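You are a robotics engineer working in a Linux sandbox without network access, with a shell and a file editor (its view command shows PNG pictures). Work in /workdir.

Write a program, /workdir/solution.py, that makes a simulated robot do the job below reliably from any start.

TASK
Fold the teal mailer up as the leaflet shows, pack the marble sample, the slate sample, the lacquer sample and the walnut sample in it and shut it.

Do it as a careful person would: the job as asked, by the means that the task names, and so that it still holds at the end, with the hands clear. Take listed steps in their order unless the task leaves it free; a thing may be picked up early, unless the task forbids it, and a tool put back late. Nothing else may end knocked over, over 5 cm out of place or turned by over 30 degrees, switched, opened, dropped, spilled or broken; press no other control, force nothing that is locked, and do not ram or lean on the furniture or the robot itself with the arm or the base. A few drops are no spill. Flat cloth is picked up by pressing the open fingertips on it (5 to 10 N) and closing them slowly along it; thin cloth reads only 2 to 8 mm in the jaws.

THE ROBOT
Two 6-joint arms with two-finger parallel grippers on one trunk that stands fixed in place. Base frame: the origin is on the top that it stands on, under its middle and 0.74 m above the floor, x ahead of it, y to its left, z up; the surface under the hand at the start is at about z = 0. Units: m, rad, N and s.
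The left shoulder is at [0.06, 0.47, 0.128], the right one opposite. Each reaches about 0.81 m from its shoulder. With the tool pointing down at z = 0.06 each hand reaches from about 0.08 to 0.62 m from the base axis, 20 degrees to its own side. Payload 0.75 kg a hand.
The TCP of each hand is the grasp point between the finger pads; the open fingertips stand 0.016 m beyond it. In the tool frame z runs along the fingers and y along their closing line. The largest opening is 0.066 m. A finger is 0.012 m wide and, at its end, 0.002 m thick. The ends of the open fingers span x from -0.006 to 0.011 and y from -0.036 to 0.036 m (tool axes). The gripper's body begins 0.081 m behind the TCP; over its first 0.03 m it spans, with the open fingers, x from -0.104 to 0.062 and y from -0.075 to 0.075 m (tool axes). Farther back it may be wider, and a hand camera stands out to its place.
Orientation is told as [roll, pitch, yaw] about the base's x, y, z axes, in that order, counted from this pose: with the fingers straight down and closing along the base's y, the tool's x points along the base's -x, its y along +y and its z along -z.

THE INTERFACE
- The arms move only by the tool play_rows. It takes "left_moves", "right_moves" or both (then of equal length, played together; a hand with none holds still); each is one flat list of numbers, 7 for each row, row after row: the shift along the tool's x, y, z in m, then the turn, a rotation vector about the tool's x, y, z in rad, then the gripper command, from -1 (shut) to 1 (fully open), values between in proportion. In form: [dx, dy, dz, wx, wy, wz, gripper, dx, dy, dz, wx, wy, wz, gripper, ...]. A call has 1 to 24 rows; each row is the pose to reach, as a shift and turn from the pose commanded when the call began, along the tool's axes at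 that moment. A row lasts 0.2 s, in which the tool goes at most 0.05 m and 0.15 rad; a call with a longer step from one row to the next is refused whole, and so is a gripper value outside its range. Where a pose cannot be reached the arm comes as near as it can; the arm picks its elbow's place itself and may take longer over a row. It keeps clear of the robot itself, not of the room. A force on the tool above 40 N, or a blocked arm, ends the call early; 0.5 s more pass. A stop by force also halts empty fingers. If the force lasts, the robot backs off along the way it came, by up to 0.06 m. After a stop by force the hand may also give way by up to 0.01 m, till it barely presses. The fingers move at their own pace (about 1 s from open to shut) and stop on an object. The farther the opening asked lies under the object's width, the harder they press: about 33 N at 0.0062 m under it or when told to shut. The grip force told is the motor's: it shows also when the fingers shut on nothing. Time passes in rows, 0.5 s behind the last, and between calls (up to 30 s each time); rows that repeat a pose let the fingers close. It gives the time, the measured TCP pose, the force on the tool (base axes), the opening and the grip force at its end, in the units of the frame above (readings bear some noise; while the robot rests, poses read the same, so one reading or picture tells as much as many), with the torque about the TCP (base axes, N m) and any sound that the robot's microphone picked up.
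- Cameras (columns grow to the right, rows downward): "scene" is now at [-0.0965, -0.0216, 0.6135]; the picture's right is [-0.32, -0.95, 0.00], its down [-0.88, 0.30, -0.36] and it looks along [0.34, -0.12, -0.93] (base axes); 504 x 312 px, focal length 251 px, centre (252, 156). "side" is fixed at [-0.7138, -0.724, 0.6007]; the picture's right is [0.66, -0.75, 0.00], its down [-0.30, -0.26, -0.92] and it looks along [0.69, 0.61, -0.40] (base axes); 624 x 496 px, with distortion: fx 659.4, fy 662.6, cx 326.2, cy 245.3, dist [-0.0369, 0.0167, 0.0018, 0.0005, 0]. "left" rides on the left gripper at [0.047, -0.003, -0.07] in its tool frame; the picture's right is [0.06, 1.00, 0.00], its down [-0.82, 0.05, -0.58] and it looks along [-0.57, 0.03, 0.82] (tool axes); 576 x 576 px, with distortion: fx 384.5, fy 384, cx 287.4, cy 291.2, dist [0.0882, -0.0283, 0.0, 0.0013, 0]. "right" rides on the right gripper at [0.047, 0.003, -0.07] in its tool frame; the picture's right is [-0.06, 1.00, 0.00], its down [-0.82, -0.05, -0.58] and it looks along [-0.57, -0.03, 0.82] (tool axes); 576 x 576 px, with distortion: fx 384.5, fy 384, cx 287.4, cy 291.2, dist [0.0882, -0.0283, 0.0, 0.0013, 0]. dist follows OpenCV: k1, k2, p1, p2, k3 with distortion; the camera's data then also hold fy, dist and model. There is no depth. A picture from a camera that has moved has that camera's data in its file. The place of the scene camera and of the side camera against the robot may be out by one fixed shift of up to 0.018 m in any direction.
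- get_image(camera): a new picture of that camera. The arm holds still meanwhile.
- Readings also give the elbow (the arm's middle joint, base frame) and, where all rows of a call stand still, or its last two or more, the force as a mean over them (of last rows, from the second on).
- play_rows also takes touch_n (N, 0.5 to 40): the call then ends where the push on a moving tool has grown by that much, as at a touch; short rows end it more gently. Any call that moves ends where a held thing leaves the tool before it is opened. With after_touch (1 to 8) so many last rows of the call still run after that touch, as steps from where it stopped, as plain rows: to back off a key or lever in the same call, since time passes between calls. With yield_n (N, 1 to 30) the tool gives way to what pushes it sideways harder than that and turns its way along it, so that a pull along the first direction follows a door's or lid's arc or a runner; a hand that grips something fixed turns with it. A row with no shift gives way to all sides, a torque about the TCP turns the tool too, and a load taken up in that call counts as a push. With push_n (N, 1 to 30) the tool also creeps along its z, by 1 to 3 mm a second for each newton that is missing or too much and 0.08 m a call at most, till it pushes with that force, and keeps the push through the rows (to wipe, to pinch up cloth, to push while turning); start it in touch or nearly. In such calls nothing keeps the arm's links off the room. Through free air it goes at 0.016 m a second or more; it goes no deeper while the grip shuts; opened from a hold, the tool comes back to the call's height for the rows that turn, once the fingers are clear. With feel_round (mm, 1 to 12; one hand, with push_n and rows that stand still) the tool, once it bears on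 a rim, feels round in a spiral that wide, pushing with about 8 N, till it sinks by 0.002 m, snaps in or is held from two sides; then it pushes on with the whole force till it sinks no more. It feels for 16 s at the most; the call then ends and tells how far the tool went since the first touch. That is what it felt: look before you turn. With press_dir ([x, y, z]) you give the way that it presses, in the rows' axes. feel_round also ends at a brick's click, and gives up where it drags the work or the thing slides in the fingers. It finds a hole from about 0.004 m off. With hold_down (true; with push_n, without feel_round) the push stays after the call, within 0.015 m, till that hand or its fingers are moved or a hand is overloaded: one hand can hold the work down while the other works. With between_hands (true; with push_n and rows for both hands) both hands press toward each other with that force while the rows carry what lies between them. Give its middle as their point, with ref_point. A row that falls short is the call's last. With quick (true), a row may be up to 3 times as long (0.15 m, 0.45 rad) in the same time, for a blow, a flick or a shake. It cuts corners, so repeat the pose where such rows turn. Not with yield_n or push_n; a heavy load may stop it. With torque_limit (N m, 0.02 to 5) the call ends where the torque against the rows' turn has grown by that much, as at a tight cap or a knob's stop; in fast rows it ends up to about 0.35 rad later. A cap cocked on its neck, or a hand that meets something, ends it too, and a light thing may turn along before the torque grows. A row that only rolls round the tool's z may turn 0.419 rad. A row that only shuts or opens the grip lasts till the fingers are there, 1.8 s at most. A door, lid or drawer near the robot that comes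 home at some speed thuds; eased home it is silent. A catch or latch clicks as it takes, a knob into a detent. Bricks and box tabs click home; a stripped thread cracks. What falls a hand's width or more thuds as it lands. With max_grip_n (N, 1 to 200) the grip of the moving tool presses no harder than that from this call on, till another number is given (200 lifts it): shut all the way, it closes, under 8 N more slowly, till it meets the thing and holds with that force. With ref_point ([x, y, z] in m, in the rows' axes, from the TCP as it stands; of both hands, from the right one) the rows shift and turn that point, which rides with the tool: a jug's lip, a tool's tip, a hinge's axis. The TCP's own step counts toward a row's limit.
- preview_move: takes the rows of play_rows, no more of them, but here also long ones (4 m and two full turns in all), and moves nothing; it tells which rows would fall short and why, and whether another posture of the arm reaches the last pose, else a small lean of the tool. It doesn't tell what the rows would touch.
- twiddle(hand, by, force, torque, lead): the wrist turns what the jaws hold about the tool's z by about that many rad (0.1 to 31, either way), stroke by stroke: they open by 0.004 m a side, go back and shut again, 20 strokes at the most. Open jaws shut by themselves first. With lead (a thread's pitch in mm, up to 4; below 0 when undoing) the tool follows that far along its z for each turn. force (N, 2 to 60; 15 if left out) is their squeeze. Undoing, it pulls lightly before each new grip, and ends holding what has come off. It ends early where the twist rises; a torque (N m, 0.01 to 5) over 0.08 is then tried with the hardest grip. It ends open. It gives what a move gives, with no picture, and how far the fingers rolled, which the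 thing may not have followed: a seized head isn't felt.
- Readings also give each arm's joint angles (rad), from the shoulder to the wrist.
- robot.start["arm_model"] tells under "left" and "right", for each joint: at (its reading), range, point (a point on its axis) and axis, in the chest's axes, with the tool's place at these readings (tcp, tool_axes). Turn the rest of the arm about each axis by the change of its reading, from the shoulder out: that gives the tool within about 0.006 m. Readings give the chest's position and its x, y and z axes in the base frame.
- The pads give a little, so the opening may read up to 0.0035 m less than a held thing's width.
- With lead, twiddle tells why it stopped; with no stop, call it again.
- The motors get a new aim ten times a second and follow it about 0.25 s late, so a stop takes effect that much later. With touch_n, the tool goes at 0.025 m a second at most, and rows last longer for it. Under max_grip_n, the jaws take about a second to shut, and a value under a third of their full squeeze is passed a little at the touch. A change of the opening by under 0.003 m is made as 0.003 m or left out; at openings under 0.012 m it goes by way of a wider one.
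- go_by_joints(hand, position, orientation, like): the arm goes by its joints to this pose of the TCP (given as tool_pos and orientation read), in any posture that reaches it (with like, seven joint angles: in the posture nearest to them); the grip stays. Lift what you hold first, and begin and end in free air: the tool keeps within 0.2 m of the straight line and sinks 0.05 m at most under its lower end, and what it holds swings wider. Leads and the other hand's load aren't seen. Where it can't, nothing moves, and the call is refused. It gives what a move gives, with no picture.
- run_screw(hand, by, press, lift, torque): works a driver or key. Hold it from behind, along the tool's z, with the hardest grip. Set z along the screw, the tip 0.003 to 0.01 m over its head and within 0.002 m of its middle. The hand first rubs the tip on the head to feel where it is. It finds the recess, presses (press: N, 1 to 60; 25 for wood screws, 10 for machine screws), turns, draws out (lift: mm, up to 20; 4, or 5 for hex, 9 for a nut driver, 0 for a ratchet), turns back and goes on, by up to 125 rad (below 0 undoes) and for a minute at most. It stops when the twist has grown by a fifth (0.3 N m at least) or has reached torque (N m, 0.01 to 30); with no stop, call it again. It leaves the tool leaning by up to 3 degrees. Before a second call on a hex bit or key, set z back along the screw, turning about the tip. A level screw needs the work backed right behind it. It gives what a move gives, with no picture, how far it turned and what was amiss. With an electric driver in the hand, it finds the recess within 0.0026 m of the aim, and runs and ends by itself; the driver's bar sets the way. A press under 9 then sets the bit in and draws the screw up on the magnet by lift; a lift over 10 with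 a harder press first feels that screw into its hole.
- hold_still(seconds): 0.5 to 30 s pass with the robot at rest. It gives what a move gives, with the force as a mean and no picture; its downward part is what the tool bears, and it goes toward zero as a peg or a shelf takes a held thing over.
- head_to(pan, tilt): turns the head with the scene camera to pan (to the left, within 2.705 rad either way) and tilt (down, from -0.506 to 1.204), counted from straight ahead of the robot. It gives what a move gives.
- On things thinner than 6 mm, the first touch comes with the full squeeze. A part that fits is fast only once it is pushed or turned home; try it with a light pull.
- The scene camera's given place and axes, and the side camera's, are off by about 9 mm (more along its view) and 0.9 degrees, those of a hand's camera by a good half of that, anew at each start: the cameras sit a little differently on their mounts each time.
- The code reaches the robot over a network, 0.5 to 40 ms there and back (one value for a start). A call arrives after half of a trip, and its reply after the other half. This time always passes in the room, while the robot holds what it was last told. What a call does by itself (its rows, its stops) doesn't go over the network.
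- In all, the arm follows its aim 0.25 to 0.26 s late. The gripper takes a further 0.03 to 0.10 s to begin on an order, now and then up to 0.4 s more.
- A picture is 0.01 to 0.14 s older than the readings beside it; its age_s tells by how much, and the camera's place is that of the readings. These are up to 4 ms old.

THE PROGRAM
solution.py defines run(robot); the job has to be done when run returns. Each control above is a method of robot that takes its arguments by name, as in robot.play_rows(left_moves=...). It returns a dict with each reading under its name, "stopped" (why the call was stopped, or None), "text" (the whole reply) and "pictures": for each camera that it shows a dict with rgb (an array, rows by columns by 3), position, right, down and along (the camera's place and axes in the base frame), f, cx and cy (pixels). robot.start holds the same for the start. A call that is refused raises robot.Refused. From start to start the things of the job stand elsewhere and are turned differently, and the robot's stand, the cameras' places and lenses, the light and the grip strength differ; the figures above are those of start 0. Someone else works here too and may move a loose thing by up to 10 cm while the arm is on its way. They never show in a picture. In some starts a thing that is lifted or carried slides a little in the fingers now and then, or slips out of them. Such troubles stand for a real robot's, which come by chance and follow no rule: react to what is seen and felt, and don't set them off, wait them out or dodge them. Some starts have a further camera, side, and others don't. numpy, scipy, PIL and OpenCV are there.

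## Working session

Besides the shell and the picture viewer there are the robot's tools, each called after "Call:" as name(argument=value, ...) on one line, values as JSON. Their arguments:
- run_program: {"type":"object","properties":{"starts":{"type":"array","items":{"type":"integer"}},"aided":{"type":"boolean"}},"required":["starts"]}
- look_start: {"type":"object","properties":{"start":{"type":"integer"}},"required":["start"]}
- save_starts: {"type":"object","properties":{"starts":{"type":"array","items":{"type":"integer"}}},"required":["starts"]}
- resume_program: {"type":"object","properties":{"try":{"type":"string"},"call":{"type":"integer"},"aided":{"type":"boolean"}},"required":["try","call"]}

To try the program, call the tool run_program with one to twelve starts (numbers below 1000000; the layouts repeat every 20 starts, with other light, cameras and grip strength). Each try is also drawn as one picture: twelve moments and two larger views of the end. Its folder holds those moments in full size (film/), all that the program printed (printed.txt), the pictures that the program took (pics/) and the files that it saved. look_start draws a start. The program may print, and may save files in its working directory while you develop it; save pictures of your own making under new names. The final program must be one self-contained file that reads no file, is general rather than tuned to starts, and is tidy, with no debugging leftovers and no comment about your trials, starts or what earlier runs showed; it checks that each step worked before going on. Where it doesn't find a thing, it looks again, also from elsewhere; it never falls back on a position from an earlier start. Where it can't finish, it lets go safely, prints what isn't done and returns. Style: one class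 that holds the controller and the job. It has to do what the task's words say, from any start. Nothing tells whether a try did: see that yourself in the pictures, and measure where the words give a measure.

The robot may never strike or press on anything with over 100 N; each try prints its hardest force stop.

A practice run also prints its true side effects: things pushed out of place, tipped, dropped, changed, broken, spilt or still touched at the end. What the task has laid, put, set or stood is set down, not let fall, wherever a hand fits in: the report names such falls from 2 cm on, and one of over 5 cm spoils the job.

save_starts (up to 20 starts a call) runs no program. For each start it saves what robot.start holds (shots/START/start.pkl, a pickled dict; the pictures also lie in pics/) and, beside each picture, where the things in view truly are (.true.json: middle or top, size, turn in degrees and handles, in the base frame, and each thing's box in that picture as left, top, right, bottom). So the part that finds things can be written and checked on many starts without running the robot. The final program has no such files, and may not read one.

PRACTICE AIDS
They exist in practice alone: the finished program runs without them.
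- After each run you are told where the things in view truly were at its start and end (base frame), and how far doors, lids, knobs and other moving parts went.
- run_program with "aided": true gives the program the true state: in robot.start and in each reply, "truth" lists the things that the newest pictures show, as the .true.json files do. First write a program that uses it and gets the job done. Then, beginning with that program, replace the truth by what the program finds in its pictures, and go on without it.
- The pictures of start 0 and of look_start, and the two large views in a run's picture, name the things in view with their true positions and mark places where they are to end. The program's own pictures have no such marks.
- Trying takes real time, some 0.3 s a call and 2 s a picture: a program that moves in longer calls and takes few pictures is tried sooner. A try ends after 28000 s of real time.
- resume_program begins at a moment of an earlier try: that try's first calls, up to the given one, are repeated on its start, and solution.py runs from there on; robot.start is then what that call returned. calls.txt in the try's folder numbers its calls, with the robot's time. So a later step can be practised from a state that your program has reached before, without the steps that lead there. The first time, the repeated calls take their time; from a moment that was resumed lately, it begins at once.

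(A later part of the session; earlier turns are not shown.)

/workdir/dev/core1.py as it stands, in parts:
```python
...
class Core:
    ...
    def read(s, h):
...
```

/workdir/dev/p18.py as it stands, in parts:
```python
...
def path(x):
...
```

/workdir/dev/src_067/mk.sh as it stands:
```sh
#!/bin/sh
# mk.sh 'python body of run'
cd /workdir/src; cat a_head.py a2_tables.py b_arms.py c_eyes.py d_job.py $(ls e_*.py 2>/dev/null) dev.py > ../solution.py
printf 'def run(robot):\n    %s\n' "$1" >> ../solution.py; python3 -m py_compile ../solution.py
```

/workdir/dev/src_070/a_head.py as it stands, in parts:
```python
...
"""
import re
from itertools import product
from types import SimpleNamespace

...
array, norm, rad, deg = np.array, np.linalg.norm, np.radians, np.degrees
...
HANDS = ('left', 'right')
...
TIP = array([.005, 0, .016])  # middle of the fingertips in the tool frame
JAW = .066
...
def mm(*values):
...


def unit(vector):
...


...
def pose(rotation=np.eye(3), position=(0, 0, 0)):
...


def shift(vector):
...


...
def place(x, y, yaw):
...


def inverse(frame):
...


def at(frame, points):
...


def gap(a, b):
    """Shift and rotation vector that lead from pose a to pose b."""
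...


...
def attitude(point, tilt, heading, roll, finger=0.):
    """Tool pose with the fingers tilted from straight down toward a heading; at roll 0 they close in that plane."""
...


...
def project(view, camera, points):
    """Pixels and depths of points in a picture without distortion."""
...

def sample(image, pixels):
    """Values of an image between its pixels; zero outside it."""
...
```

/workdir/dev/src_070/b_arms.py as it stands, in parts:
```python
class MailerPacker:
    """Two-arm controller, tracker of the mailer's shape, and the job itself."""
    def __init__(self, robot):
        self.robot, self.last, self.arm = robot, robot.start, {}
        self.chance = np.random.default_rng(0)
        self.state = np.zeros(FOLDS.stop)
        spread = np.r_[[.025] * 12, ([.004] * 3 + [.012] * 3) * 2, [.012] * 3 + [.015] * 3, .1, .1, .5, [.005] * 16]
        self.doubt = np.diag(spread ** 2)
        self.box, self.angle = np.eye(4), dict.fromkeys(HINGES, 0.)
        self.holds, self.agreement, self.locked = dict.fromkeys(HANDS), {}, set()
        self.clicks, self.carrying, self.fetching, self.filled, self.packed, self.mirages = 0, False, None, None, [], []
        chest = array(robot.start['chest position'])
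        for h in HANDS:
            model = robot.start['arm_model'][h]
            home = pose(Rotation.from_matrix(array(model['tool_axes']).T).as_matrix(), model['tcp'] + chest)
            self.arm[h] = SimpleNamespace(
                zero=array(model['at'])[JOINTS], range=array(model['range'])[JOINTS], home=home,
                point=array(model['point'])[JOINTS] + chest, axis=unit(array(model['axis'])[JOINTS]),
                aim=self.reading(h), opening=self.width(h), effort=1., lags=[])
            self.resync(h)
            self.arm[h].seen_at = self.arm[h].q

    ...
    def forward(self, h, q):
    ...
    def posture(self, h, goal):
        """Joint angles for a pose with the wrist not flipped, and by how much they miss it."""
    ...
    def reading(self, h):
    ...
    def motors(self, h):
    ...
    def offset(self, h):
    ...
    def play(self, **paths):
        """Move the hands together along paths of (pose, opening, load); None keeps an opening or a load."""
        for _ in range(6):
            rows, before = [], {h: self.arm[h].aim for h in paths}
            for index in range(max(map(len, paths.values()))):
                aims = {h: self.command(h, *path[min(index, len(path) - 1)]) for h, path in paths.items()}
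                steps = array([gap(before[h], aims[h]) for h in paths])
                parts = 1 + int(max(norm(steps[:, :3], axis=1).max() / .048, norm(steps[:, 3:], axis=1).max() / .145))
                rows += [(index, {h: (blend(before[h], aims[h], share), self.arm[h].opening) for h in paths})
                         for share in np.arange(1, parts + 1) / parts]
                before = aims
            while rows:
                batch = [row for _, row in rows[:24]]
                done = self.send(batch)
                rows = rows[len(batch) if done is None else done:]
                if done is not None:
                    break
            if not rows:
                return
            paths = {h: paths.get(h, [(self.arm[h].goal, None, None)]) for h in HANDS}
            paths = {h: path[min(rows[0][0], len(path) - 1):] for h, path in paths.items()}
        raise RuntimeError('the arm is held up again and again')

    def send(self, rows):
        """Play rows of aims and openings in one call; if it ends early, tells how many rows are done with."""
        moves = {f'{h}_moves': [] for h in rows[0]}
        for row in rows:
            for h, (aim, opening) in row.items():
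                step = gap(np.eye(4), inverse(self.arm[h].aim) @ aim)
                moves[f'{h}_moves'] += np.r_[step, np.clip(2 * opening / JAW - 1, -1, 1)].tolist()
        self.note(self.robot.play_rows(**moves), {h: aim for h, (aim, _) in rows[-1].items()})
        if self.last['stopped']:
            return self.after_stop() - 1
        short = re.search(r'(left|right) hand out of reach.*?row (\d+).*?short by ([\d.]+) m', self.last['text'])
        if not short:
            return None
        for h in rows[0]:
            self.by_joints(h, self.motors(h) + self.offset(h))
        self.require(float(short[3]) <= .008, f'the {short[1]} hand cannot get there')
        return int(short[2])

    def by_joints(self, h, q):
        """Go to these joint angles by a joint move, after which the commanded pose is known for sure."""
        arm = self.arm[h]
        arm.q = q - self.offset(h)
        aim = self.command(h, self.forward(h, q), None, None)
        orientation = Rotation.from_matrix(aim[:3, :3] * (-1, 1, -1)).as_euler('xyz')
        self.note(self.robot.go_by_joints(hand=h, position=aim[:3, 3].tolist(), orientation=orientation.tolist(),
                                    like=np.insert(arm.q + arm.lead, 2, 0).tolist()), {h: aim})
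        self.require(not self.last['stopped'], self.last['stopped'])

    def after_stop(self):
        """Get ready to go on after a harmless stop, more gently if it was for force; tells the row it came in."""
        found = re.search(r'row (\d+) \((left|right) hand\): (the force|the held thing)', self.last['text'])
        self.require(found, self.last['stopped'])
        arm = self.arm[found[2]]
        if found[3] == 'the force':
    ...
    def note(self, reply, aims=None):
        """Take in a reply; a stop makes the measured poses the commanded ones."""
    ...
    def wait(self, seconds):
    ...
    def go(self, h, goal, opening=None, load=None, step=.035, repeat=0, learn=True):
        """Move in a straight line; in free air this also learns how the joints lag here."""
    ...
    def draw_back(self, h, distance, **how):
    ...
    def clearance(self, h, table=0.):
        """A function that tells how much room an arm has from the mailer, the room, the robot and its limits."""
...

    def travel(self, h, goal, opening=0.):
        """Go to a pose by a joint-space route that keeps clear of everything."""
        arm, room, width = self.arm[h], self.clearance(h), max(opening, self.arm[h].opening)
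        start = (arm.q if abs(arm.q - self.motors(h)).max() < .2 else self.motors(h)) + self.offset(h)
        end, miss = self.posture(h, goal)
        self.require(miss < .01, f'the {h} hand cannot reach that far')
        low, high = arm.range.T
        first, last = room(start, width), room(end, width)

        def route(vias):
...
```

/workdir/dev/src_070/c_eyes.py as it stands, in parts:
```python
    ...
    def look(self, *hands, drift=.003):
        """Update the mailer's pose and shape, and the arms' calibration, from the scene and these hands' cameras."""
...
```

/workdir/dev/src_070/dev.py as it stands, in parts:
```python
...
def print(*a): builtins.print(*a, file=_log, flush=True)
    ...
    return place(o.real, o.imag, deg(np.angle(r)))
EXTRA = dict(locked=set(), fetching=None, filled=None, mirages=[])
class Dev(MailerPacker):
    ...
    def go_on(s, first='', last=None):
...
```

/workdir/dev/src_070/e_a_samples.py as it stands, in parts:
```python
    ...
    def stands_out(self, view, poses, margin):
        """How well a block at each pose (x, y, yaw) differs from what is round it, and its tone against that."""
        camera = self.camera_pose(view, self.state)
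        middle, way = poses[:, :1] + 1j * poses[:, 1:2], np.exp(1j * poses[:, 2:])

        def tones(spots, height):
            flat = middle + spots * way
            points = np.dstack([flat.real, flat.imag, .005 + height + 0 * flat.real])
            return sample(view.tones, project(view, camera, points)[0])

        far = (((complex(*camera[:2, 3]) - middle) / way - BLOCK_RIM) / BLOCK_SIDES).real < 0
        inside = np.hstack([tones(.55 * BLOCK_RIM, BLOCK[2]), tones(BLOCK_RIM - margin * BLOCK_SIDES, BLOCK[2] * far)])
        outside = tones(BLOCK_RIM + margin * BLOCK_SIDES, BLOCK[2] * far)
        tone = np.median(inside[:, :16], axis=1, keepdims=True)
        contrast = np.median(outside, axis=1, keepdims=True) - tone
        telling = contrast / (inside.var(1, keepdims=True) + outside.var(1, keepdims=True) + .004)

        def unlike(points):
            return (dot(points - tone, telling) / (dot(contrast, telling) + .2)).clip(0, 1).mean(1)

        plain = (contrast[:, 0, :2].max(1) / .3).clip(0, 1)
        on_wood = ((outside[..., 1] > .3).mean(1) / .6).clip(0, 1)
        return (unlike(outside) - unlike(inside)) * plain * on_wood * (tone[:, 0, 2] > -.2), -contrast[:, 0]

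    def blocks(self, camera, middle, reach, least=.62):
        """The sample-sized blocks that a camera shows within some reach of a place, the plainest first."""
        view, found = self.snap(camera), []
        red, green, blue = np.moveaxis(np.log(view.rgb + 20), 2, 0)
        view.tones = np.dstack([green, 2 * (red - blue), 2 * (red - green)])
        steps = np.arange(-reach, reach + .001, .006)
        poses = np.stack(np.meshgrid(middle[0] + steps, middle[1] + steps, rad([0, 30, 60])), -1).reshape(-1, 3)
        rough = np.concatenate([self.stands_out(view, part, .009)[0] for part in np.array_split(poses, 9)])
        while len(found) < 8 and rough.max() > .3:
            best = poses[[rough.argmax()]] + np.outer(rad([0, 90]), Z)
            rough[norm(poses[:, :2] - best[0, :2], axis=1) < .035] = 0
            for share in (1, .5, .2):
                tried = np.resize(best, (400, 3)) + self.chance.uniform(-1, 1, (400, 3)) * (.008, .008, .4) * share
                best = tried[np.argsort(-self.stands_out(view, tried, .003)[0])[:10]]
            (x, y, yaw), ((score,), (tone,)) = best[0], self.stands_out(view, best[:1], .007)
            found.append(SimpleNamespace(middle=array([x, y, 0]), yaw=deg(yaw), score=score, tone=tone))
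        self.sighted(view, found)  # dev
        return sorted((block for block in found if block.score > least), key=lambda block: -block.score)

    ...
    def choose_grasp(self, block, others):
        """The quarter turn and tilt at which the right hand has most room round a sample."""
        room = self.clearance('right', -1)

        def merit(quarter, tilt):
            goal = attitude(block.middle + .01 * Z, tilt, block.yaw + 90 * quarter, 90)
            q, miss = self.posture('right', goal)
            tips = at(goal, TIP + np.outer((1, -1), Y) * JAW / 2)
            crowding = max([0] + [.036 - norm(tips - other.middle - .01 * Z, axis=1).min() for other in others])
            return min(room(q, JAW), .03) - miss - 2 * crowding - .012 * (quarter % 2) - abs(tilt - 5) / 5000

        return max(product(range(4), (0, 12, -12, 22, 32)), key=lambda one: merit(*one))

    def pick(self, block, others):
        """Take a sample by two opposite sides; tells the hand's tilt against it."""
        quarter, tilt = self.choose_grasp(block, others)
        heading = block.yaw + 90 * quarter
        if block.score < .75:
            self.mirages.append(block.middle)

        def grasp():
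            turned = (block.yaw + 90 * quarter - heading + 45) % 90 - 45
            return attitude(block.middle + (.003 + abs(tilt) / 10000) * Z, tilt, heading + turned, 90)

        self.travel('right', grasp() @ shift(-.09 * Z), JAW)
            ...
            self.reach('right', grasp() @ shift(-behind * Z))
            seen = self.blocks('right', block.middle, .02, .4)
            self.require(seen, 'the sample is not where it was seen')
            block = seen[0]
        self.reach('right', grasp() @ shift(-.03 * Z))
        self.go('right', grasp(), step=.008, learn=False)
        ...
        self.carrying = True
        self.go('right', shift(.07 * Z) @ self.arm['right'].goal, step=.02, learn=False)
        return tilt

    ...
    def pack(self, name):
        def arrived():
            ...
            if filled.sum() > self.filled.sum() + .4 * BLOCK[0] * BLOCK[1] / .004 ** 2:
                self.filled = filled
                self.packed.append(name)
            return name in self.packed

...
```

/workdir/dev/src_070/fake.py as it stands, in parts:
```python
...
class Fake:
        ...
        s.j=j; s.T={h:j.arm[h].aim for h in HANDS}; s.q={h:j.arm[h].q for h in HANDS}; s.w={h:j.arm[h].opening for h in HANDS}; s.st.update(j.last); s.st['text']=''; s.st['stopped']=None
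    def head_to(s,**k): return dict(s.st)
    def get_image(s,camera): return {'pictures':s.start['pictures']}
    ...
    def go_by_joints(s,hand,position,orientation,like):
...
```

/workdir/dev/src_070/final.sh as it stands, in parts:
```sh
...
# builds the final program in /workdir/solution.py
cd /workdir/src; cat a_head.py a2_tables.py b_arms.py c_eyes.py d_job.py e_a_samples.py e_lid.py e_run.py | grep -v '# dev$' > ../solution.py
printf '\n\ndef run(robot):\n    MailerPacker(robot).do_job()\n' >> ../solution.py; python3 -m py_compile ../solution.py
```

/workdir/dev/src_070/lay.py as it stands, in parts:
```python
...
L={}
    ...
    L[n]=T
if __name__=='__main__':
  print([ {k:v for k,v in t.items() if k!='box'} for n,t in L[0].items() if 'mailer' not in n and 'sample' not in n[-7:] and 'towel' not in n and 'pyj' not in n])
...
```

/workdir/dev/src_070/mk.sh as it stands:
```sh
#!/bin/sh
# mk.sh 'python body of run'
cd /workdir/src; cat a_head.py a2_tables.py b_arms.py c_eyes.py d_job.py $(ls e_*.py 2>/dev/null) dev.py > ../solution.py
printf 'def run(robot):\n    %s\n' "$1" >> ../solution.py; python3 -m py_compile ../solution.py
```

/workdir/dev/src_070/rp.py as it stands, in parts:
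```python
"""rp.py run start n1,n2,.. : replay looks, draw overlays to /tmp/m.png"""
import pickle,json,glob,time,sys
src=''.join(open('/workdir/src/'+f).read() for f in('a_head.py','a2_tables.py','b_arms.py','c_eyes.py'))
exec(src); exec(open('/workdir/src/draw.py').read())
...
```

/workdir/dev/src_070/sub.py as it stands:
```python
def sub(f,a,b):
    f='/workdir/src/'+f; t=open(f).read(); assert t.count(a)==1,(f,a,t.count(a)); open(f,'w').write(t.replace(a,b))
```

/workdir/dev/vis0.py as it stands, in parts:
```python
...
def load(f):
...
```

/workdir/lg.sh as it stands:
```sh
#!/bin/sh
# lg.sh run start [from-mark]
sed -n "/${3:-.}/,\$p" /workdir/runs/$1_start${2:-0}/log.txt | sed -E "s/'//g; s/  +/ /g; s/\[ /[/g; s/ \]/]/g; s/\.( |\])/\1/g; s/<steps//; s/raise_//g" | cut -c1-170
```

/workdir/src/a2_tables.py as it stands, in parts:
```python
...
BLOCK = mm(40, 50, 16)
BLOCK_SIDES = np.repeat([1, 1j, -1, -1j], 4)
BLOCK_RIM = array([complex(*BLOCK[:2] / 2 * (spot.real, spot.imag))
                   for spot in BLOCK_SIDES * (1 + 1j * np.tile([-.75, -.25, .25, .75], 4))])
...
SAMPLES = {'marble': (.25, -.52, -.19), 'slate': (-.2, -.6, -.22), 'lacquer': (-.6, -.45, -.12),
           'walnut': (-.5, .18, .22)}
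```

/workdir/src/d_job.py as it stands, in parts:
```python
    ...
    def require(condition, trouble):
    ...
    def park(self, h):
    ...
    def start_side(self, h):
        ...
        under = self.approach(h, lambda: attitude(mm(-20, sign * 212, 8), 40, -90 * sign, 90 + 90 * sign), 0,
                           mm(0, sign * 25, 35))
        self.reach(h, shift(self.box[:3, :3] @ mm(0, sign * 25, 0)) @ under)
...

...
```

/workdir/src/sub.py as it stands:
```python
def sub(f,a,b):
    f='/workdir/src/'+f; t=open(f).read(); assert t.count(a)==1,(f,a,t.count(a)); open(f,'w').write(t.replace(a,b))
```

```bash
cd /workdir; cat > /tmp/mkset.py <<'EOF'
import pickle,json,glob,re,sys
sys.path.insert(0,'/workdir/src'); from lay import L
src=''.join(open('/workdir/src/'+f).read() for f in('a_head.py','a2_tables.py','b_arms.py','c_eyes.py','d_job.py','e_a_samples.py')); exec(src)
def files(d):
    calls=[int(l.split()[0]) for l in open(d+'/calls.txt') if 'get_image' in l]
    pics=sorted([f for f in glob.glob(d+'/pics/*.png') if '/000_' not in f],key=lambda f:int(f.split('/')[-1].split('_')[0]))
    return dict(zip(calls[::-1],pics[::-1]))
out=[]
for d in sorted(glob.glob('/workdir/runs/06[4-7]_start*')+glob.glob('/workdir/runs/070_start*')):
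    n=int(d.split('start')[1]); F=files(d); st=None
    for l in open(d+'/log.txt'):
        m=re.match(r'MARK (\w+)',l)
        if m: st=m[1]
        m=re.match(r'B (\d+) (right|scene) +(.*)',l)
        if m and st and int(m[1]) in F:
            S=pickle.load(open(d+'/state_%s.pkl'%st,'rb')); f=F[int(m[1])]; p=json.load(open(f[:-3]+'json'))
            if m[2] not in f: continue
            class R: start=pickle.load(open('/workdir/shots/%d/start.pkl'%n,'rb'))
            s=MailerPacker(R); s.state=S['state']; mount=s.snap.__func__ and None
            axes=Rotation.from_matrix(np.c_[p['right'],p['down'],p['along']]).as_matrix(); C=pose(axes,p['position'])
            view=SimpleNamespace(camera=m[2],mount=C,q=None)
            if m[2]=='right':
                p0=R.start['pictures']['right']; M0=inverse(s.reading('right'))@pose(Rotation.from_matrix(np.c_[p0['right'],p0['down'],p0['along']]).as_matrix(),p0['position'])
                view.q=s.posture('right',C@inverse(M0))[0]; view.mount=M0
            out.append(dict(run=d.split('/')[-1],n=int(m[1]),camera=m[2],file=f,shot=p,pose=s.camera_pose(view,s.state),log=m[3],packed=S['packed'],truth={k:L[n][k+' sample'] for k in SAMPLES}))
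pickle.dump(out,open('/tmp/blockset.pkl','wb')); print(len(out),sum(o['camera']=='right' for o in out))
EOF
python3 /tmp/mkset.py
cat > /tmp/tb.py <<'EOF'
import pickle,json,glob,re,sys,time
from multiprocessing import Pool
src=''.join(open('/workdir/src/'+f).read() for f in('a_head.py','a2_tables.py','b_arms.py','c_eyes.py','d_job.py','e_a_samples.py')); exec(src)
SET=pickle.load(open('/tmp/blockset.pkl','rb'))
class T(MailerPacker):
    def __init__(s,o): s.o=o; s.state=None; s.chance=np.random.default_rng(0)
    def sighted(s,*a): pass
    def camera_pose(s,v,st): return s.o['pose']
    def snap(s,camera):
        shot=s.o['shot']; f,centre=shot['f'],array([shot['cx'],shot['cy']])
        lens=array([[f,0,centre[0]],[0,shot.get('fy',f),centre[1]],[0,0,1]]); ideal=array([[f,0,centre[0]],[0,f,centre[1]],[0,0,1]])
        rgb=cv2.undistort(np.float32(cv2.imread(s.o['file'])[...,::-1]),lens,array(shot.get('dist',[0.]*5)),None,ideal)
        s.v=SimpleNamespace(camera=camera,f=f,centre=centre,q=None if camera=='scene' else 1,rgb=cv2.GaussianBlur(rgb,(0,0),.5 if camera=='scene' else 1.)); return s.v
def one(o):
    name=[k for k in SAMPLES if k not in o['packed']][0]; t=o['truth'][name]; s=T(o); t0=time.time()
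    b=s.blocks('right',array(t['centre'])+mm(5,-4,0),.02,0)
    if not b: return o,name,0,np.full(2,99.),99,None
    b=b[0]; e=(b.middle[:2]-t['centre'][:2])*1000; y=(b.yaw-t['yaw']+90)%180-90
    im=np.uint8(s.v.rgb.clip(0,255))[...,::-1].copy()
    for z in (.005,.021):
        P=at(place(*b.middle[:2],b.yaw),[(x*.02,yy*.025,z) for x,yy in((1,1),(1,-1),(-1,-1),(-1,1))]); cv2.polylines(im,[np.int32(project(s.v,o['pose'],P)[0])],True,(0,255,0) if z>.01 else (255,0,0),2)
    cv2.putText(im,'%s %d %.0f'%(o['run'][:3]+'_'+o['run'][9:],o['n'],b.score*100),(5,400),0,1.1,(0,0,255),3)
    return o,name,b.score,e,y,cv2.resize(im[:420,50:520],(235,210))
if __name__=='__main__':
    with Pool(8) as P: R=P.map(one,[o for o in SET if o['camera']=='right'])
    for name in SAMPLES:
        r=[x for x in R if x[1]==name]; y=np.abs([x[4] for x in r]); e=array([norm(x[3]) for x in r]); sc=array([x[2] for x in r])
        print(name,len(r),'score',np.percentile(sc*100,[0,10,50]).round(),'yaw err',np.percentile(y,[50,90,100]).round(1),'pos err',np.percentile(e,[50,90,100]).round(1))
    W=sorted([x for x in R if x[5] is not None],key=lambda x:-(abs(x[4]) if len(sys.argv)>1 else -x[2]))[:15]
    for x in W: print(x[0]['run'],x[0]['n'],x[1],round(x[2]*100),x[3].round(),round(x[4]),end=' | ')
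    cv2.imwrite('/tmp/m.png',np.vstack([np.hstack([x[5] for x in W[i:i+5]]) for i in (0,5,10)]))
EOF
OMP_NUM_THREADS=1 python3 /tmp/tb.py; nproc
```

```text
242 161
marble 41 score [58. 64. 79.] yaw err [ 2.   5.4 88.4] pos err [ 3.6  8.4 15.3]
slate 38 score [63. 83. 93.] yaw err [ 1.4  5.1 87.9] pos err [ 4.4 12.8 25. ]
lacquer 44 score [75. 88. 95.] yaw err [1.1 2.5 4.7] pos err [ 3.7  8.3 19.2]
walnut 38 score [ 0. 75. 88.] yaw err [ 0.9  3.  99. ] pos err [  4.6  11.5 140. ]
070_start17 674 walnut 1 [21. -1.] 0 | 070_start14 522 marble 58 [2. 2.] 2 | 067_start0 503 marble 59 [-2.  3.] 0 | 070_start18 531 marble 61 [ 3. -1.] -6 | 067_start3 555 slate 63 [12. 21.] 88 | 070_start11 543 marble 63 [-0.  2.] -4 | 070_start0 528 marble 64 [-3.  2.] 1 | 070_start18 557 marble 64 [10.  5.] -1 | 070_start10 606 marble 65 [5. 4.] -4 | 070_start14 527 marble 65 [-7. -0.] -88 | 070_start18 526 marble 65 [3. 1.] -4 | 070_start0 533 marble 65 [-2.  2.] -2 | 070_start18 552 marble 66 [5. 7.] -12 | 070_start8 515 marble 67 [7. 4.] -4 | 070_start8 510 marble 68 [7. 4.] -5 | 2
```

View /tmp/m.png

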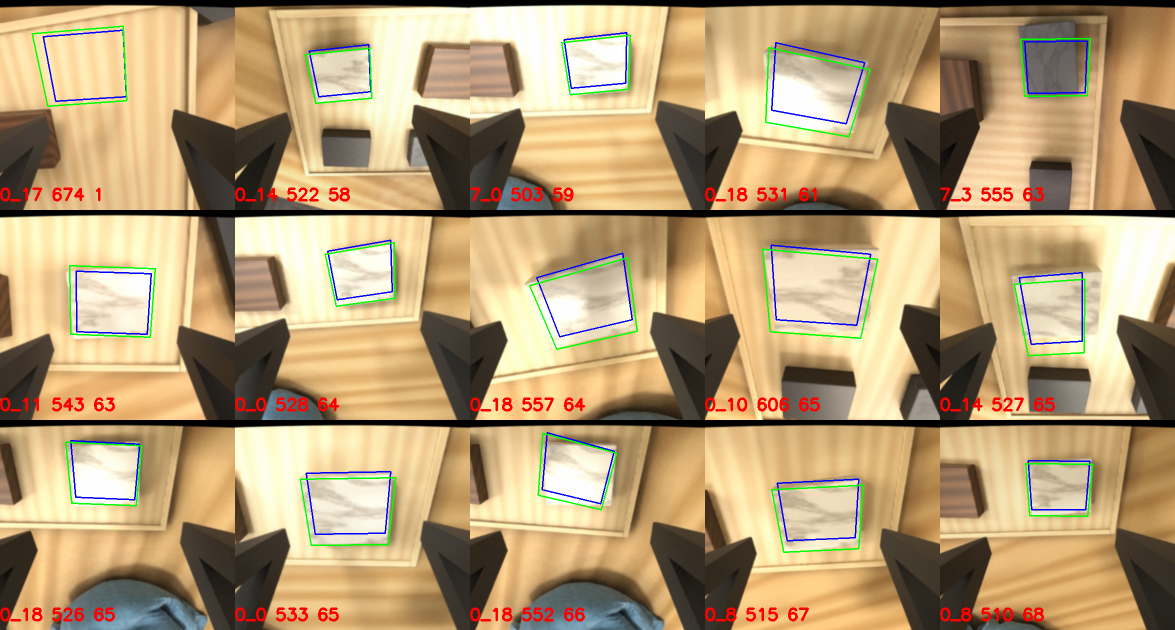

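```bash
cd /workdir/src; cp e_a_samples.py /tmp/e_a_samples.bak; PYTHONPATH=. python3 - <<'EOF'
from sub import sub
f='e_a_samples.py'
sub(f,'''        """How well a block at each pose (x, y, yaw) differs from what is round it, and its tone against that."""''',
'''        """For a block at each pose (x, y, yaw): how plain it is, how sharp its outline, and its tone against the wood."""''')
sub(f,'''        return (unlike(outside) - unlike(inside)) * plain * on_wood * (tone[:, 0, 2] > -.2), -contrast[:, 0]
''','''        within, beyond = (tones(BLOCK_RIM + step * margin * BLOCK_SIDES, BLOCK[2] * far) for step in (-.4, .4))
        sharp = (norm(beyond - within, axis=2) / .25).clip(0, 1).mean(1)
        return (unlike(outside) - unlike(inside)) * plain * on_wood * (tone[:, 0, 2] > -.2), sharp, -contrast[:, 0]
''')
sub(f,'''            for share in (1, .5, .2):
''','''            for share in (1, .5, .3, .1):
''')
sub(f,'''-self.stands_out(view, tried, .003)[0])''','''-sum(self.stands_out(view, tried, .003)[:2]))''')
sub(f,'''(x, y, yaw), ((score,), (tone,))''','''(x, y, yaw), ((score,), _, (tone,))''')
EOF
OMP_NUM_THREADS=1 python3 /tmp/tb.py y
```

```text
marble 41 score [51. 60. 80.] yaw err [1.2 2.7 4.3] pos err [ 2.9  8.6 14.2]
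slate 38 score [66. 81. 94.] yaw err [ 1.   4.  44.9] pos err [ 4.2 12.5 25.4]
lacquer 44 score [74. 87. 95.] yaw err [0.9 2.5 4. ] pos err [ 3.6  8.5 17.6]
walnut 38 score [ 0. 73. 87.] yaw err [ 0.6  2.3 99. ] pos err [  3.8   9.9 140. ]
067_start3 555 slate 66 [ 8. 24.] 45 | 067_start3 560 slate 66 [ 7. 23.] -38 | 067_start4 545 slate 97 [-5. -0.] 5 | 067_start4 515 marble 94 [-4.  3.] 4 | 070_start18 552 marble 66 [8. 7.] -4 | 070_start8 546 slate 98 [5. 3.] -4 | 070_start11 601 lacquer 94 [ 4. -1.] 4 | 070_start8 541 slate 97 [5. 2.] -4 | 067_start4 519 marble 90 [-4.  4.] 4 | 070_start11 678 lacquer 93 [ 4. -2.] 4 | 070_start11 651 lacquer 93 [ 4. -2.] 3 | 067_start2 553 marble 86 [ 4. 13.] -3 | 070_start8 510 marble 67 [6. 4.] -3 | 070_start18 526 marble 65 [3. 1.] -3 | 067_start7 522 marble 93 [-2.  1.] -3 | 
```

View /tmp/m.png

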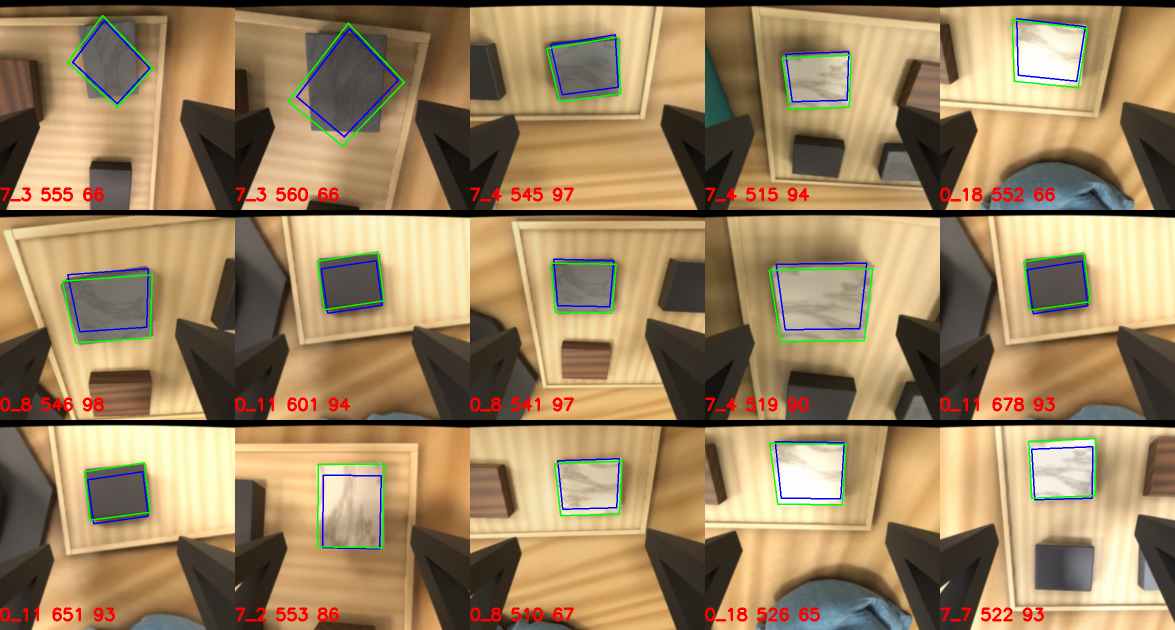

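```bash
cd /workdir/src; PYTHONPATH=. python3 - <<'EOF'
from sub import sub
f='e_a_samples.py'
sub(f,'''        """For a block at each pose (x, y, yaw): how plain it is, how sharp its outline, and its tone against the wood."""''',
'''        """For a block at each pose (x, y, yaw): how plain it is, how sharp its outline is, and its relative tone."""''')
sub(f,'''        """The quarter turn and tilt at which the right hand has most room round a sample."""
        room = self.clearance('right', -1)

        def merit(quarter, tilt):
            goal = attitude(block.middle + .01 * Z, tilt, block.yaw + 90 * quarter, 90)
            q, miss = self.posture('right', goal)
            tips = at(goal, TIP + np.outer((1, -1), Y) * JAW / 2)
            crowding = max([0] + [.036 - norm(tips - other.middle - .01 * Z, axis=1).min() for other in others])
            return min(room(q, JAW), .03) - miss - 2 * crowding - .012 * (quarter % 2) - abs(tilt - 5) / 5000

        return max(product(range(4), (0, 12, -12, 22, 32)), key=lambda one: merit(*one))
''','''        """The quarter turn and tilt at which the right hand has most room round a sample; a new try gets another."""
        room = self.clearance('right', -1)

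        def holding(quarter, tilt):
            return attitude(block.middle + .004 * Z, tilt, block.yaw + 90 * quarter, 90)

        def merit(grasp):
            (q, miss), (quarter, tilt) = self.posture('right', holding(*grasp)), grasp
            tips = at(holding(*grasp), TIP + np.outer((1, -1), Y) * JAW / 2)
            crowding = max([0] + [.036 - norm(tips - other.middle, axis=1).min() for other in others])
            habit = .012 * (quarter % 2) + abs(tilt - 5) / 5000 + .006 * self.grasps.count(grasp)
            return min(room(q, JAW), .03) - miss - 2 * crowding - habit

        grasps = sorted(product(range(4), (0, 12, -12, 22, 32)), key=merit, reverse=True)
        self.grasps.append(next((one for one in grasps[:12] if self.may_reach('right', holding(*one))), grasps[0]))
        return self.grasps[-1]
''')
sub(f,'''            seen = self.blocks('right', block.middle, .02, .4)
            self.require(seen, 'the sample is not where it was seen')
            block = seen[0]
''','''            seen = self.blocks('right', block.middle, .033, .4)
            self.require(seen, 'the sample is not where it was seen')
            block = max(seen, key=lambda one: one.score - 10 * norm(one.middle - block.middle))
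''')
sub(f,'''                self.filled = filled
''','''                self.filled, self.grasps = filled, []
''')
f='b_arms.py'
sub(f,'''        self.clicks, self.carrying, self.fetching, self.filled, self.packed, self.mirages = 0, False, None, None, [], []
''','''        self.clicks, self.carrying, self.fetching, self.filled = 0, False, None, None
        self.packed, self.mirages, self.grasps = [], [], []
''')
sub(f,'''                batch = [row for _, row in rows[:24]]
''','''                batch = [row for _, row in rows[:21]]  # less than half a turn in a call
''')
sub(f,'''        for h in rows[0]:
            self.by_joints(h, self.motors(h) + self.offset(h))
        self.require(float''','''        for h in rows[0]:
            self.arm[h].aim = self.forward(h, self.motors(h) + self.arm[h].lead)
            self.anchor(h)
        self.require(float''')
sub(f,'''        """Go to these joint angles by a joint move, after which the commanded pose is known for sure."""
''','''        """Go to these joint angles by a joint move."""
''')
sub(f,'''        self.note(self.robot.go_by_joints(hand=h, position=aim[:3, 3].tolist(), orientation=orientation.tolist(),
                                    like=np.insert(arm.q + arm.lead, 2, 0).tolist()), {h: aim})
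        self.require(not self.last['stopped'], self.last['stopped'])
''','''        self.note(self.robot.go_by_joints(hand=h, position=aim[:3, 3].tolist(), orientation=orientation.tolist(),
                                          like=np.insert(arm.q + arm.lead, 2, 0).tolist()), {h: aim})
        self.require(not self.last['stopped'], self.last['stopped'])

    def anchor(self, h):
        """Make sure of the commanded pose by a joint move on the spot, if the robot allows one here."""
        with suppress(self.robot.Refused):
            self.by_joints(h, self.motors(h) + self.offset(h))
''')
sub(f,'''    def travel(self, h, goal, opening=0.):
''','''    def may_reach(self, h, goal):
        """Ask the robot whether a hand can come down to a pose, with some room to spare toward the arm's foot."""
        arm = self.arm[h]
        nearer = shift(.015 * unit((arm.point[0] - goal[:3, 3]) * (1, 1, 0))) @ goal
        above, there = (self.posture(h, shift(rise * Z) @ nearer)[0] - self.offset(h) for rise in (.1, 0))
        rows = array([np.r_[gap(np.eye(4), inverse(arm.aim) @ self.forward(h, q)), 1]
                      for q in (*np.linspace(arm.q, above, 13), there)])
        for before, after in zip(rows[:, 3:6], rows[1:, 3:6]):
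            after -= 2 * np.pi * unit(after) if before @ after < -1 else 0  # on past half a turn
        return 'fall short' not in self.robot.preview_move(**{f'{h}_moves': rows.ravel().tolist()})['text']

    def travel(self, h, goal, opening=0.):
''')
sub('a_head.py','import re\n','import re\nfrom contextlib import suppress\n')
sub('e_run.py','''        for h in HANDS:
            self.park(h)
        self.look()
''','''        for h in HANDS:
            self.park(h)
            self.anchor(h)
        self.look()
''')
sub('d_job.py','''                           mm(0, sign * 25, 35))''','''                              mm(0, sign * 25, 35))''')
sub('dev.py','mirages=[])','mirages=[], grasps=[])')
sub('fake.py','''    def head_to(s,**k)''','''    def preview_move(s,**k): return {'text':'every row is in reach'}
    def head_to(s,**k)''')
EOF
sed -i "s/b=s.blocks('right',array(t\['centre'\])+mm(5,-4,0),.02,0)/c=array(t['centre'])*(1,1,0)+mm(5,-4,0); b=sorted(s.blocks('right',c,.033,0),key=lambda one:-(one.score-10*norm(one.middle-c)))/" /tmp/tb.py; OMP_NUM_THREADS=1 python3 /tmp/tb.py y | cut -c1-420
cat > x.py <<'EOF'
def run(robot):
    sys.path.insert(0, '/workdir/src'); from lay import L
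    s = Dev(robot, ('070_start11', 'pack_the_slate_sample')); s.wait(.5)
    ask = s.may_reach; asked = []
    s.may_reach = lambda h, g: (asked.append(ask(h, g)), asked[-1])[1]
    for n in range(20):
        B = {k: SimpleNamespace(middle=np.r_[L[n][k + ' sample']['centre'][:2], 0], yaw=L[n][k + ' sample']['yaw']) for k in SAMPLES}; out = ''
        for k in SAMPLES:
            b = B.pop(k); s.grasps = []; asked.clear(); g = s.choose_grasp(b, B.values()); out += ' %s%s/%d%s' % (k[0], g, len(asked), '' if asked[-1] else 'NONE')
        print(n, out)
    s.grasps = []; calls = [0]
    def first_blind(h, g):
        calls[0] += 1
        return calls[0] == 1 or ask(h, g)
    s.may_reach = first_blind
    s.go_on('lacquer', 'walnut')
EOF
./mkx.sh
```

```text
marble 41 score [49. 60. 80.] yaw err [ 0.8  2.9 37.2] pos err [ 2.9  8.9 14. ]
slate 38 score [79. 83. 94.] yaw err [1.2 2.6 3.4] pos err [ 4.2 12.6 27.9]
lacquer 44 score [74. 88. 94.] yaw err [0.6 2.1 4.2] pos err [ 3.8  8.2 18.2]
walnut 38 score [ 0. 73. 87.] yaw err [ 0.7  2.1 99. ] pos err [  3.4   9.8 140. ]
070_start18 531 marble 49 [ 4. -9.] 37 | 070_start11 601 lacquer 94 [ 4. -1.] 4 | 067_start4 515 marble 94 [-4.  4.] 4 | 067_start4 519 marble 89 [-4.  4.] 4 | 070_start11 626 lacquer 94 [ 4. -2.] 4 | 070_start0 569 slate 94 [-3. -0.] -3 | 070_start18 526 marble 65 [3. 1.] -3 | 070_start8 541 slate 97 [5. 2.] -3 | 067_start7 522 marble 93 [-2.  1.] -3 | 070_start9 528 marble 78 [-2. -1.] -3 | 067_start1 604 slate 98 
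```

Call:
resume_program(try="070_start11", call=596, aided=true)

```text
start 11: the program ran to its end; ended at 932 s after 172 calls; force stops 0; side effects: none; picture: runs/080_start11/film.png
truly, at the start (base frame, m): teal mailer middle [0.132, 0.177, 0.002], turned -106.0 degrees; marble sample middle [0.065, -0.29, 0.014], turned -20.0 degrees; teal mailer inside top [0.136, 0.175, 0.003], turned -106.0 degrees; slate sample middle [0.174, -0.235, 0.014], turned -20.0 degrees; lacquer sample middle [0.137, -0.321, 0.014], turned -26.0 degrees; walnut sample middle [0.102, -0.204, 0.014], turned -26.0 degrees; blue pyjama top middle [0.324, -0.4, 0.029], its own corners (two of the hem, then the upper outer ends) [[0.372, -0.42, 0.002], [0.306, -0.414, 0.001], [0.238, -0.42, 0.001], [0.389, -0.362, 0.001]], the middle of its top edge [0.269, -0.385, 0.022], 20% lying open; fingertip towel middle [0.454, 0.679, 0.019], its own corners [[0.475, 0.755, 0.003], [0.546, 0.674, 0.003], [0.334, 0.617, 0.003], [0.465, 0.736, 0.029]], 33% lying open; teal mailer left inner wall middle [0.188, 0.368, 0.002], turned to 0.0 degrees (shut 90.0, open 0.0); sample board middle [0.119, -0.262, 0.005], turned -23.0 degrees; fingertip towel middle [0.28, 0.71, 0.023], its own corners [[0.336, 0.695, 0.003], [0.292, 0.608, 0.003], [0.227, 0.621, 0.003], [0.358, 0.745, 0.003]], 27% lying open; teal mailer left lid wing middle [0.341, 0.23, 0.002], turned to 0.0 degrees (shut 90.0, open 0.0); teal mailer left back ear middle [0.254, 0.268, 0.002], turned to 0.0 degrees (shut 90.0, open 0.0); teal mailer left wall top middle [0.178, 0.335, 0.002], turned to 0.0 degrees (shut 90.0, open 0.0); teal mailer left outer wall middle [0.169, 0.301, 0.002], turned to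 0.0 degrees (shut 90.0, open 0.0); mailer leaflet middle [0.557, 0.12, 0.133], turned -100.0 degrees
truly, at the end (base frame, m): teal mailer middle [0.237, 0.066, 0.002], turned -90.0 degrees; marble sample middle [0.273, 0.102, 0.011], turned 4.0 degrees; teal mailer inside top [0.241, 0.066, 0.003], turned -90.0 degrees; slate sample middle [0.277, 0.031, 0.011], turned 0.0 degrees; lacquer sample middle [0.219, 0.098, 0.011], turned 90.0 degrees; walnut sample middle [0.102, -0.204, 0.014], turned -26.0 degrees; blue pyjama top middle [0.323, -0.4, 0.028], its own corners (two of the hem, then the upper outer ends) [[0.372, -0.42, 0.002], [0.306, -0.414, 0.001], [0.238, -0.42, 0.001], [0.389, -0.362, 0.001]], the middle of its top edge [0.268, -0.383, 0.02], 20% lying open; teal mailer left lid wing middle [0.3, 0.177, 0.125], turned to 0.3 degrees (shut 90.0, open 0.0); teal mailer left wall top middle [0.237, 0.162, 0.065], turned to 80.6 degrees (shut 90.0, open 0.0); teal mailer left back ear middle [0.272, 0.161, 0.032], turned to 89.5 degrees (shut 90.0, open 0.0); sample board middle [0.12, -0.262, 0.005], turned -23.0 degrees; teal mailer left outer wall middle [0.237, 0.165, 0.033], turned to 89.6 degrees (shut 90.0, open 0.0); teal mailer left inner wall middle [0.237, 0.158, 0.035], turned to 98.6 degrees (shut 90.0, open 0.0); fingertip towel middle [0.28, 0.71, 0.023], its own corners [[0.336, 0.695, 0.003], [0.292, 0.608, 0.003], [0.227, 0.621, 0.003], [0.358, 0.745, 0.003]], 27% lying open; teal mailer left front ear middle [0.203, 0.161, 0.032], turned to 89.5 degrees (shut 90.0, open 0.0); fingertip towel middle [0.454, 0.679, 0.019], its own corners [[0.475, 0.755, 0.003], [0.546, 0.674, 0.003], [0.334, 0.617, 0.003], [0.465, 0.736, 0.029]],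 33% lying open
truly, parts that move: teal mailer left inner wall turns from 90 (shut) to 0 (open) degrees: 0 at the start, 0 to 113.9 on the way, 98.6 at the end; teal mailer left lid wing turns from 90 (shut) to 0 (open) degrees: 0 at the start, 0 to 0.4 on the way, 0.3 at the end; teal mailer left back ear turns from 90 (shut) to 0 (open) degrees: 0 at the start, -13 to 157 on the way, 89.5 at the end; teal mailer left wall top turns from 90 (shut) to 0 (open) degrees: 0 at the start, -0.4 to 92.2 on the way, 80.6 at the end; teal mailer left outer wall turns from 90 (shut) to 0 (open) degrees: 0 at the start, -0.1 to 90.5 on the way, 89.6 at the end; teal mailer right back ear turns from 90 (shut) to 0 (open) degrees: 0 at the start, -31.5 to 155 on the way, 89.5 at the end; teal mailer back wall turns from 90 (shut) to 0 (open) degrees: -0 at the start, -0 to 148.3 on the way, 89.3 at the end; teal mailer right outer wall turns from 90 (shut) to 0 (open) degrees: 0 at the start, -0.1 to 90.7 on the way, 89.6 at the end
```

```bash
cd /workdir; ./lg.sh 080 11 | cut -c1-200
```

```text
0 m(2, 0)/1 s(1, 12)/1 l(0, 0)/1 w(1, 12)/4
1 m(2, 22)/1 s(0, 0)/1 l(2, 0)/1 w(0, 0)/1
2 m(2, 12)/1 s(2, 0)/1 l(2, 22)/1 w(2, 0)/1
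3 m(0, 0)/1 s(2, 0)/1 l(0, 0)/1 w(0, 12)/1
4 m(0, 0)/1 s(2, 0)/1 l(1, 0)/1 w(2, 0)/1
5 m(0, 0)/1 s(0, 0)/1 l(0, 0)/1 w(0, 12)/1
6 m(0, -12)/1 s(2, 0)/1 l(0, 0)/1 w(0, 0)/1
7 m(2, 22)/1 s(0, 0)/1 l(0, 0)/1 w(0, 0)/1
8 m(0, 0)/1 s(0, 0)/1 l(2, 0)/1 w(1, 12)/5
9 m(2, 0)/1 s(2, 0)/1 l(2, 0)/1 w(0, 0)/1
10 m(2, 0)/1 s(0, 12)/1 l(2, 0)/1 w(2, 0)/1
11 m(0, 32)/3 s(0, 0)/1 l(3, 12)/3 w(0, 0)/1
12 m(3, 22)/12NONE s(2, 0)/1 l(2, 22)/1 w(2, 0)/1
13 m(0, 0)/1 s(0, 22)/1 l(0, 12)/1 w(0, 0)/1
14 m(0, 0)/1 s(0, 12)/1 l(2, 0)/1 w(0, 0)/1
15 m(0, 0)/1 s(0, 0)/1 l(0, 12)/1 w(2, 0)/1
16 m(3, 22)/2 s(2, 0)/1 l(3, 22)/1 w(0, 0)/1
17 m(0, 0)/1 s(0, 0)/1 l(0, 0)/1 w(2, 12)/1
18 m(0, 0)/1 s(2, 0)/1 l(0, 0)/1 w(0, 0)/1
19 m(2, 0)/1 s(2, 0)/1 l(0, 0)/1 w(2, 12)/1
B 598 scene l90 (4 -3 y-1) w89 (3 0 y-0) ?53 ?47 ?46
B 603 right l94 (2 -0 y1)
B 608 right l95 (3 -0 y-1)
 RAW out of reach, approached as far as the arm can: row 2 (row 2: the arm would meet the robots body; short by 0.008 m and 0.0 rad) / right joints allow a turn about the
 !! 612 pick<pack right hand short: row 2 (row 2: the arm would meet the robots body; short by 0.008 m and 0.0 rad)
 RAW out of reach, approached as far as the arm can: row 1 (row 1: the arm would meet the robots body; short by 0.017 m and 0.017 rad) / left joints allow a turn about th
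 !! 613 pick<pack right hand short: row 1 (row 1: the arm would meet the robots body; short by 0.017 m and 0.017 rad)
Trying to pack the lacquer sample: the right hand cannot get there.
L 620 regroup [239 68 0] e [1.6 2 0.5] s79 l50 r50 
L 625 regroup [239 68 0] e [1.6 1.8 0.5] s80 
L 627 contents<arrived [239 68 0] e [1.8 1.9 0.5] s80 
 filled 2.67 m[34 34 11] t0 s[38 -38 11] t0
B 628 scene l90 (3 -3 y-1) w90 (2 -0 y-1) ?54 ?48 ?47
B 633 right l96 (5 2 y2)
B 638 right l96 (5 3 y1)
 at 645 took q1 t12 h4.6 r tip [-100 -385.5 10.9] err [0.3 0.4 0] F 1 w 39.1
L 650 approach<put [239 68 0] e [1.7 1.9 0.3] s78 r96 
 at 655 put r tip [-19.5 32.1 12.1] err [-1.9 -2.7 -5.1] F 6 w 39.1
L 660 contents<arrived [239 68 0] e [1.9 1.8 0.5] s80 
 filled 3.47 m[34 34 11] t0 s[38 -37 11] t0 l[-20 30 11] t0
CRASH Traceback (most recent call last):
 File "solution.py", line 1767, in go_on
 try: s.do_job()
 ~~~~~~~~^^
 File "solution.py", line 1676, in do_job
 while waiting and self.attempt(*waiting[0]):
 ~~~~~~~~~~~~^^^^^^^^^^^^^
 File "solution.py", line 1762, in attempt
 ok = MailerPacker.attempt(s, words, step, *rest); s.mark(re.sub(r\W+, _, words)); return ok
 ~~~~~~^^^^^^^^^^^^^^^^^^^^^^^^^^^^
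 File "solution.py", line 1760, in mark
 pickle.dump(d, open(state_%s.pkl % name, wb)); print(MARK, name, call, s.n, t, s.last[time_s])
 ~~~~~~~~~~~^^^^^^^^^^^^^^^^^^^^^^^^^^^^^^^^^^^^^^
AttributeError: Cant get local object run.<locals>.first_blind
```

```bash
cd /workdir/src; PYTHONPATH=. python3 - <<'EOF'
from sub import sub
f='e_a_samples.py'
sub(f,'''            best = poses[[rough.argmax()]] + np.outer(rad([0, 90]), Z)
''','''            best = poses[[rough.argmax()]] + np.outer(rad([0, 45, 90, 135]), Z)
''')
sub(f,'''            for share in (1, .5, .3, .1):
                tried = np.resize(best, (400, 3)) + self.chance.uniform(-1, 1, (400, 3)) * (.008, .008, .4) * share
                best = tried[np.argsort(-sum(self.stands_out(view, tried, .003)[:2]))[:10]]
''','''            for share in (1, .5, .3, .1):
                tried = np.resize(best, (900, 3)) + self.chance.uniform(-1, 1, (900, 3)) * (.012, .012, .4) * share
                best = tried[np.argsort(-sum(self.stands_out(view, tried, .003)[:2]))[:15]]
''')
sub(f,'''        self.go('right', shift(.07 * Z) @ self.arm['right'].goal, step=.02, learn=False)
''','''        self.draw_back('right', .075, step=.02)
''')
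sub('b_arms.py','''        above, there = (self.posture(h, shift(rise * Z) @ nearer)[0] - self.offset(h) for rise in (.1, 0))
''','''        above, there = (self.posture(h, nearer @ shift(-behind * Z))[0] - self.offset(h) for behind in (.09, 0))
''')
EOF
sed -i 's/np.random.default_rng(0)/np.random.default_rng(int(os.environ.get("SEED",0)))/; s/^import pickle,json/import os,pickle,json/' /tmp/tb.py
for s in 0 1 2; do SEED=$s OMP_NUM_THREADS=1 python3 /tmp/tb.py y | cut -c1-160; done
cat > /tmp/tsc.py <<'EOF'
exec(open('/tmp/tb.py').read().split('def one')[0])
def one(o):
    s=T(o); s.packed=o['packed']; s.mirages=[]; t0=time.process_time(); s.travel=lambda *a:1/0
    bl=s.blocks('scene',(.18,-.1),.33,0); dt=time.process_time()-t0; out=[]; used=set()
    for k in SAMPLES:
        if k in o['packed']: continue
        t=o['truth'][k]; i=min(range(len(bl)),key=lambda i:norm(bl[i].middle[:2]-t['centre'][:2])); b=bl[i]; used.add(i)
        out.append((k,b.score,norm(b.middle[:2]-t['centre'][:2])*1000,abs((b.yaw-t['yaw']+90)%180-90),b.tone,o['run'],o['n']))
    return out,max([b.score for i,b in enumerate(bl) if i not in used],default=0),dt
with Pool(2) as P: R=P.map(one,[o for o in SET if o['camera']=='scene'])
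for k in SAMPLES:
    r=[x for a in R for x in a[0] if x[0]==k]; print(k,len(r),'score',np.percentile([x[1]*100 for x in r],[0,10,50]).round(),'pos',np.percentile([x[2] for x in r],[50,90,100]).round(),'yaw',np.percentile([x[3] for x in r],[50,90,100]).round(),'tone',np.round(np.mean([x[4] for x in r],0),2),np.round(np.std([x[4] for x in r],0),2))
print('false',np.percentile([a[1]*100 for a in R],[50,90,100]).round(),'time',np.mean([a[2] for a in R]))
print([(x[0],x[5],x[6],round(x[1]*100),round(x[2]),round(x[3])) for a in R for x in a[0] if x[1]<.7 or x[3]>15][:20])
EOF
OMP_NUM_THREADS=1 python3 /tmp/tsc.py
```

```text
marble 41 score [51. 60. 80.] yaw err [1.  2.8 4.1] pos err [ 2.9  8.8 14. ]
slate 38 score [78. 83. 94.] yaw err [0.9 2.5 3.6] pos err [ 4.2 12.5 28.2]
lacquer 44 score [75. 87. 94.] yaw err [0.8 2.  3.7] pos err [ 3.7  8.5 18.3]
walnut 38 score [ 0. 72. 87.] yaw err [ 0.7  2.2 99. ] pos err [  3.5   9.9 140. ]
070_start17 674 walnut 3 [39.  8.] -89 | 067_start4 515 marble 94 [-4.  4.] 4 | 067_start4 519 marble 90 [-4.  4.] 4 | 070_start11 678 lacquer 93 [ 4. -2.] 4 | 
marble 41 score [52. 60. 80.] yaw err [0.7 2.6 4.1] pos err [ 3.   8.8 14.2]
slate 38 score [79. 83. 94.] yaw err [1.  2.6 3.6] pos err [ 4.  12.6 28. ]
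lacquer 44 score [75. 87. 94.] yaw err [0.7 1.9 3.7] pos err [ 3.5  8.3 17.8]
walnut 38 score [ 0. 72. 87.] yaw err [ 0.6  1.6 99. ] pos err [  3.3  10.  140. ]
067_start4 515 marble 94 [-4.  4.] 4 | 067_start4 519 marble 90 [-4.  4.] 4 | 070_start11 678 lacquer 93 [ 4. -2.] 4 | 067_start4 545 slate 97 [-5.  0.] 4 | 070
marble 41 score [52. 60. 80.] yaw err [0.8 2.5 4.4] pos err [ 2.9  8.  14.1]
slate 38 score [78. 82. 94.] yaw err [1.2 2.9 4.9] pos err [ 4.3 12.4 28.1]
lacquer 44 score [74. 87. 94.] yaw err [0.7 2.  3.4] pos err [ 3.7  8.  17.8]
walnut 38 score [ 0. 72. 87.] yaw err [ 0.6  2.5 99. ] pos err [  3.3   9.9 140. ]
070_start17 674 walnut 3 [39.  8.] -90 | 067_start3 555 slate 96 [ 7. 27.] 5 | 067_start4 519 marble 89 [-4.  4.] 4 | 070_start8 541 slate 97 [5. 2.] -4 | 070_s
marble 21 score [71. 80. 86.] pos [ 6. 11. 15.] yaw [1. 4. 6.] tone [ 0.19 -0.55 -0.19] [0.08 0.06 0.05]
slate 40 score [76. 83. 89.] pos [ 4.  8. 25.] yaw [1. 2. 2.] tone [-0.26 -0.66 -0.22] [0.03 0.09 0.06]
lacquer 62 score [71. 87. 93.] pos [ 5.  6. 16.] yaw [1. 1. 2.] tone [-0.64 -0.56 -0.14] [0.16 0.16 0.09]
walnut 81 score [79. 84. 91.] pos [ 4.  7. 76.] yaw [1. 2. 4.] tone [-0.53  0.16  0.24] [0.05 0.07 0.05]
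false [57. 61. 66.] time 0.4949368386790122
[]
```

```bash
cd /workdir/src; ./mk.sh "Dev(robot).go_on()"; OMP_NUM_THREADS=1 python3 fake.py 12 | tail -8
```

```text
JOINTS by_joints<anchor [ 0.1 -0.4  2.   0.   1.5  0.1]
Trying to shut the lid: the lid does not stay shut.
JOINTS by_joints<anchor [ 0.1 -0.4  2.   0.   1.5  0.1]
Trying to shut the lid: the lid does not stay shut.
JOINTS by_joints<anchor [ 0.1 -0.4  2.   0.   1.5  0.1]
Trying to shut the lid: the lid does not stay shut.
Not done: shut the lid.
time 1062
```

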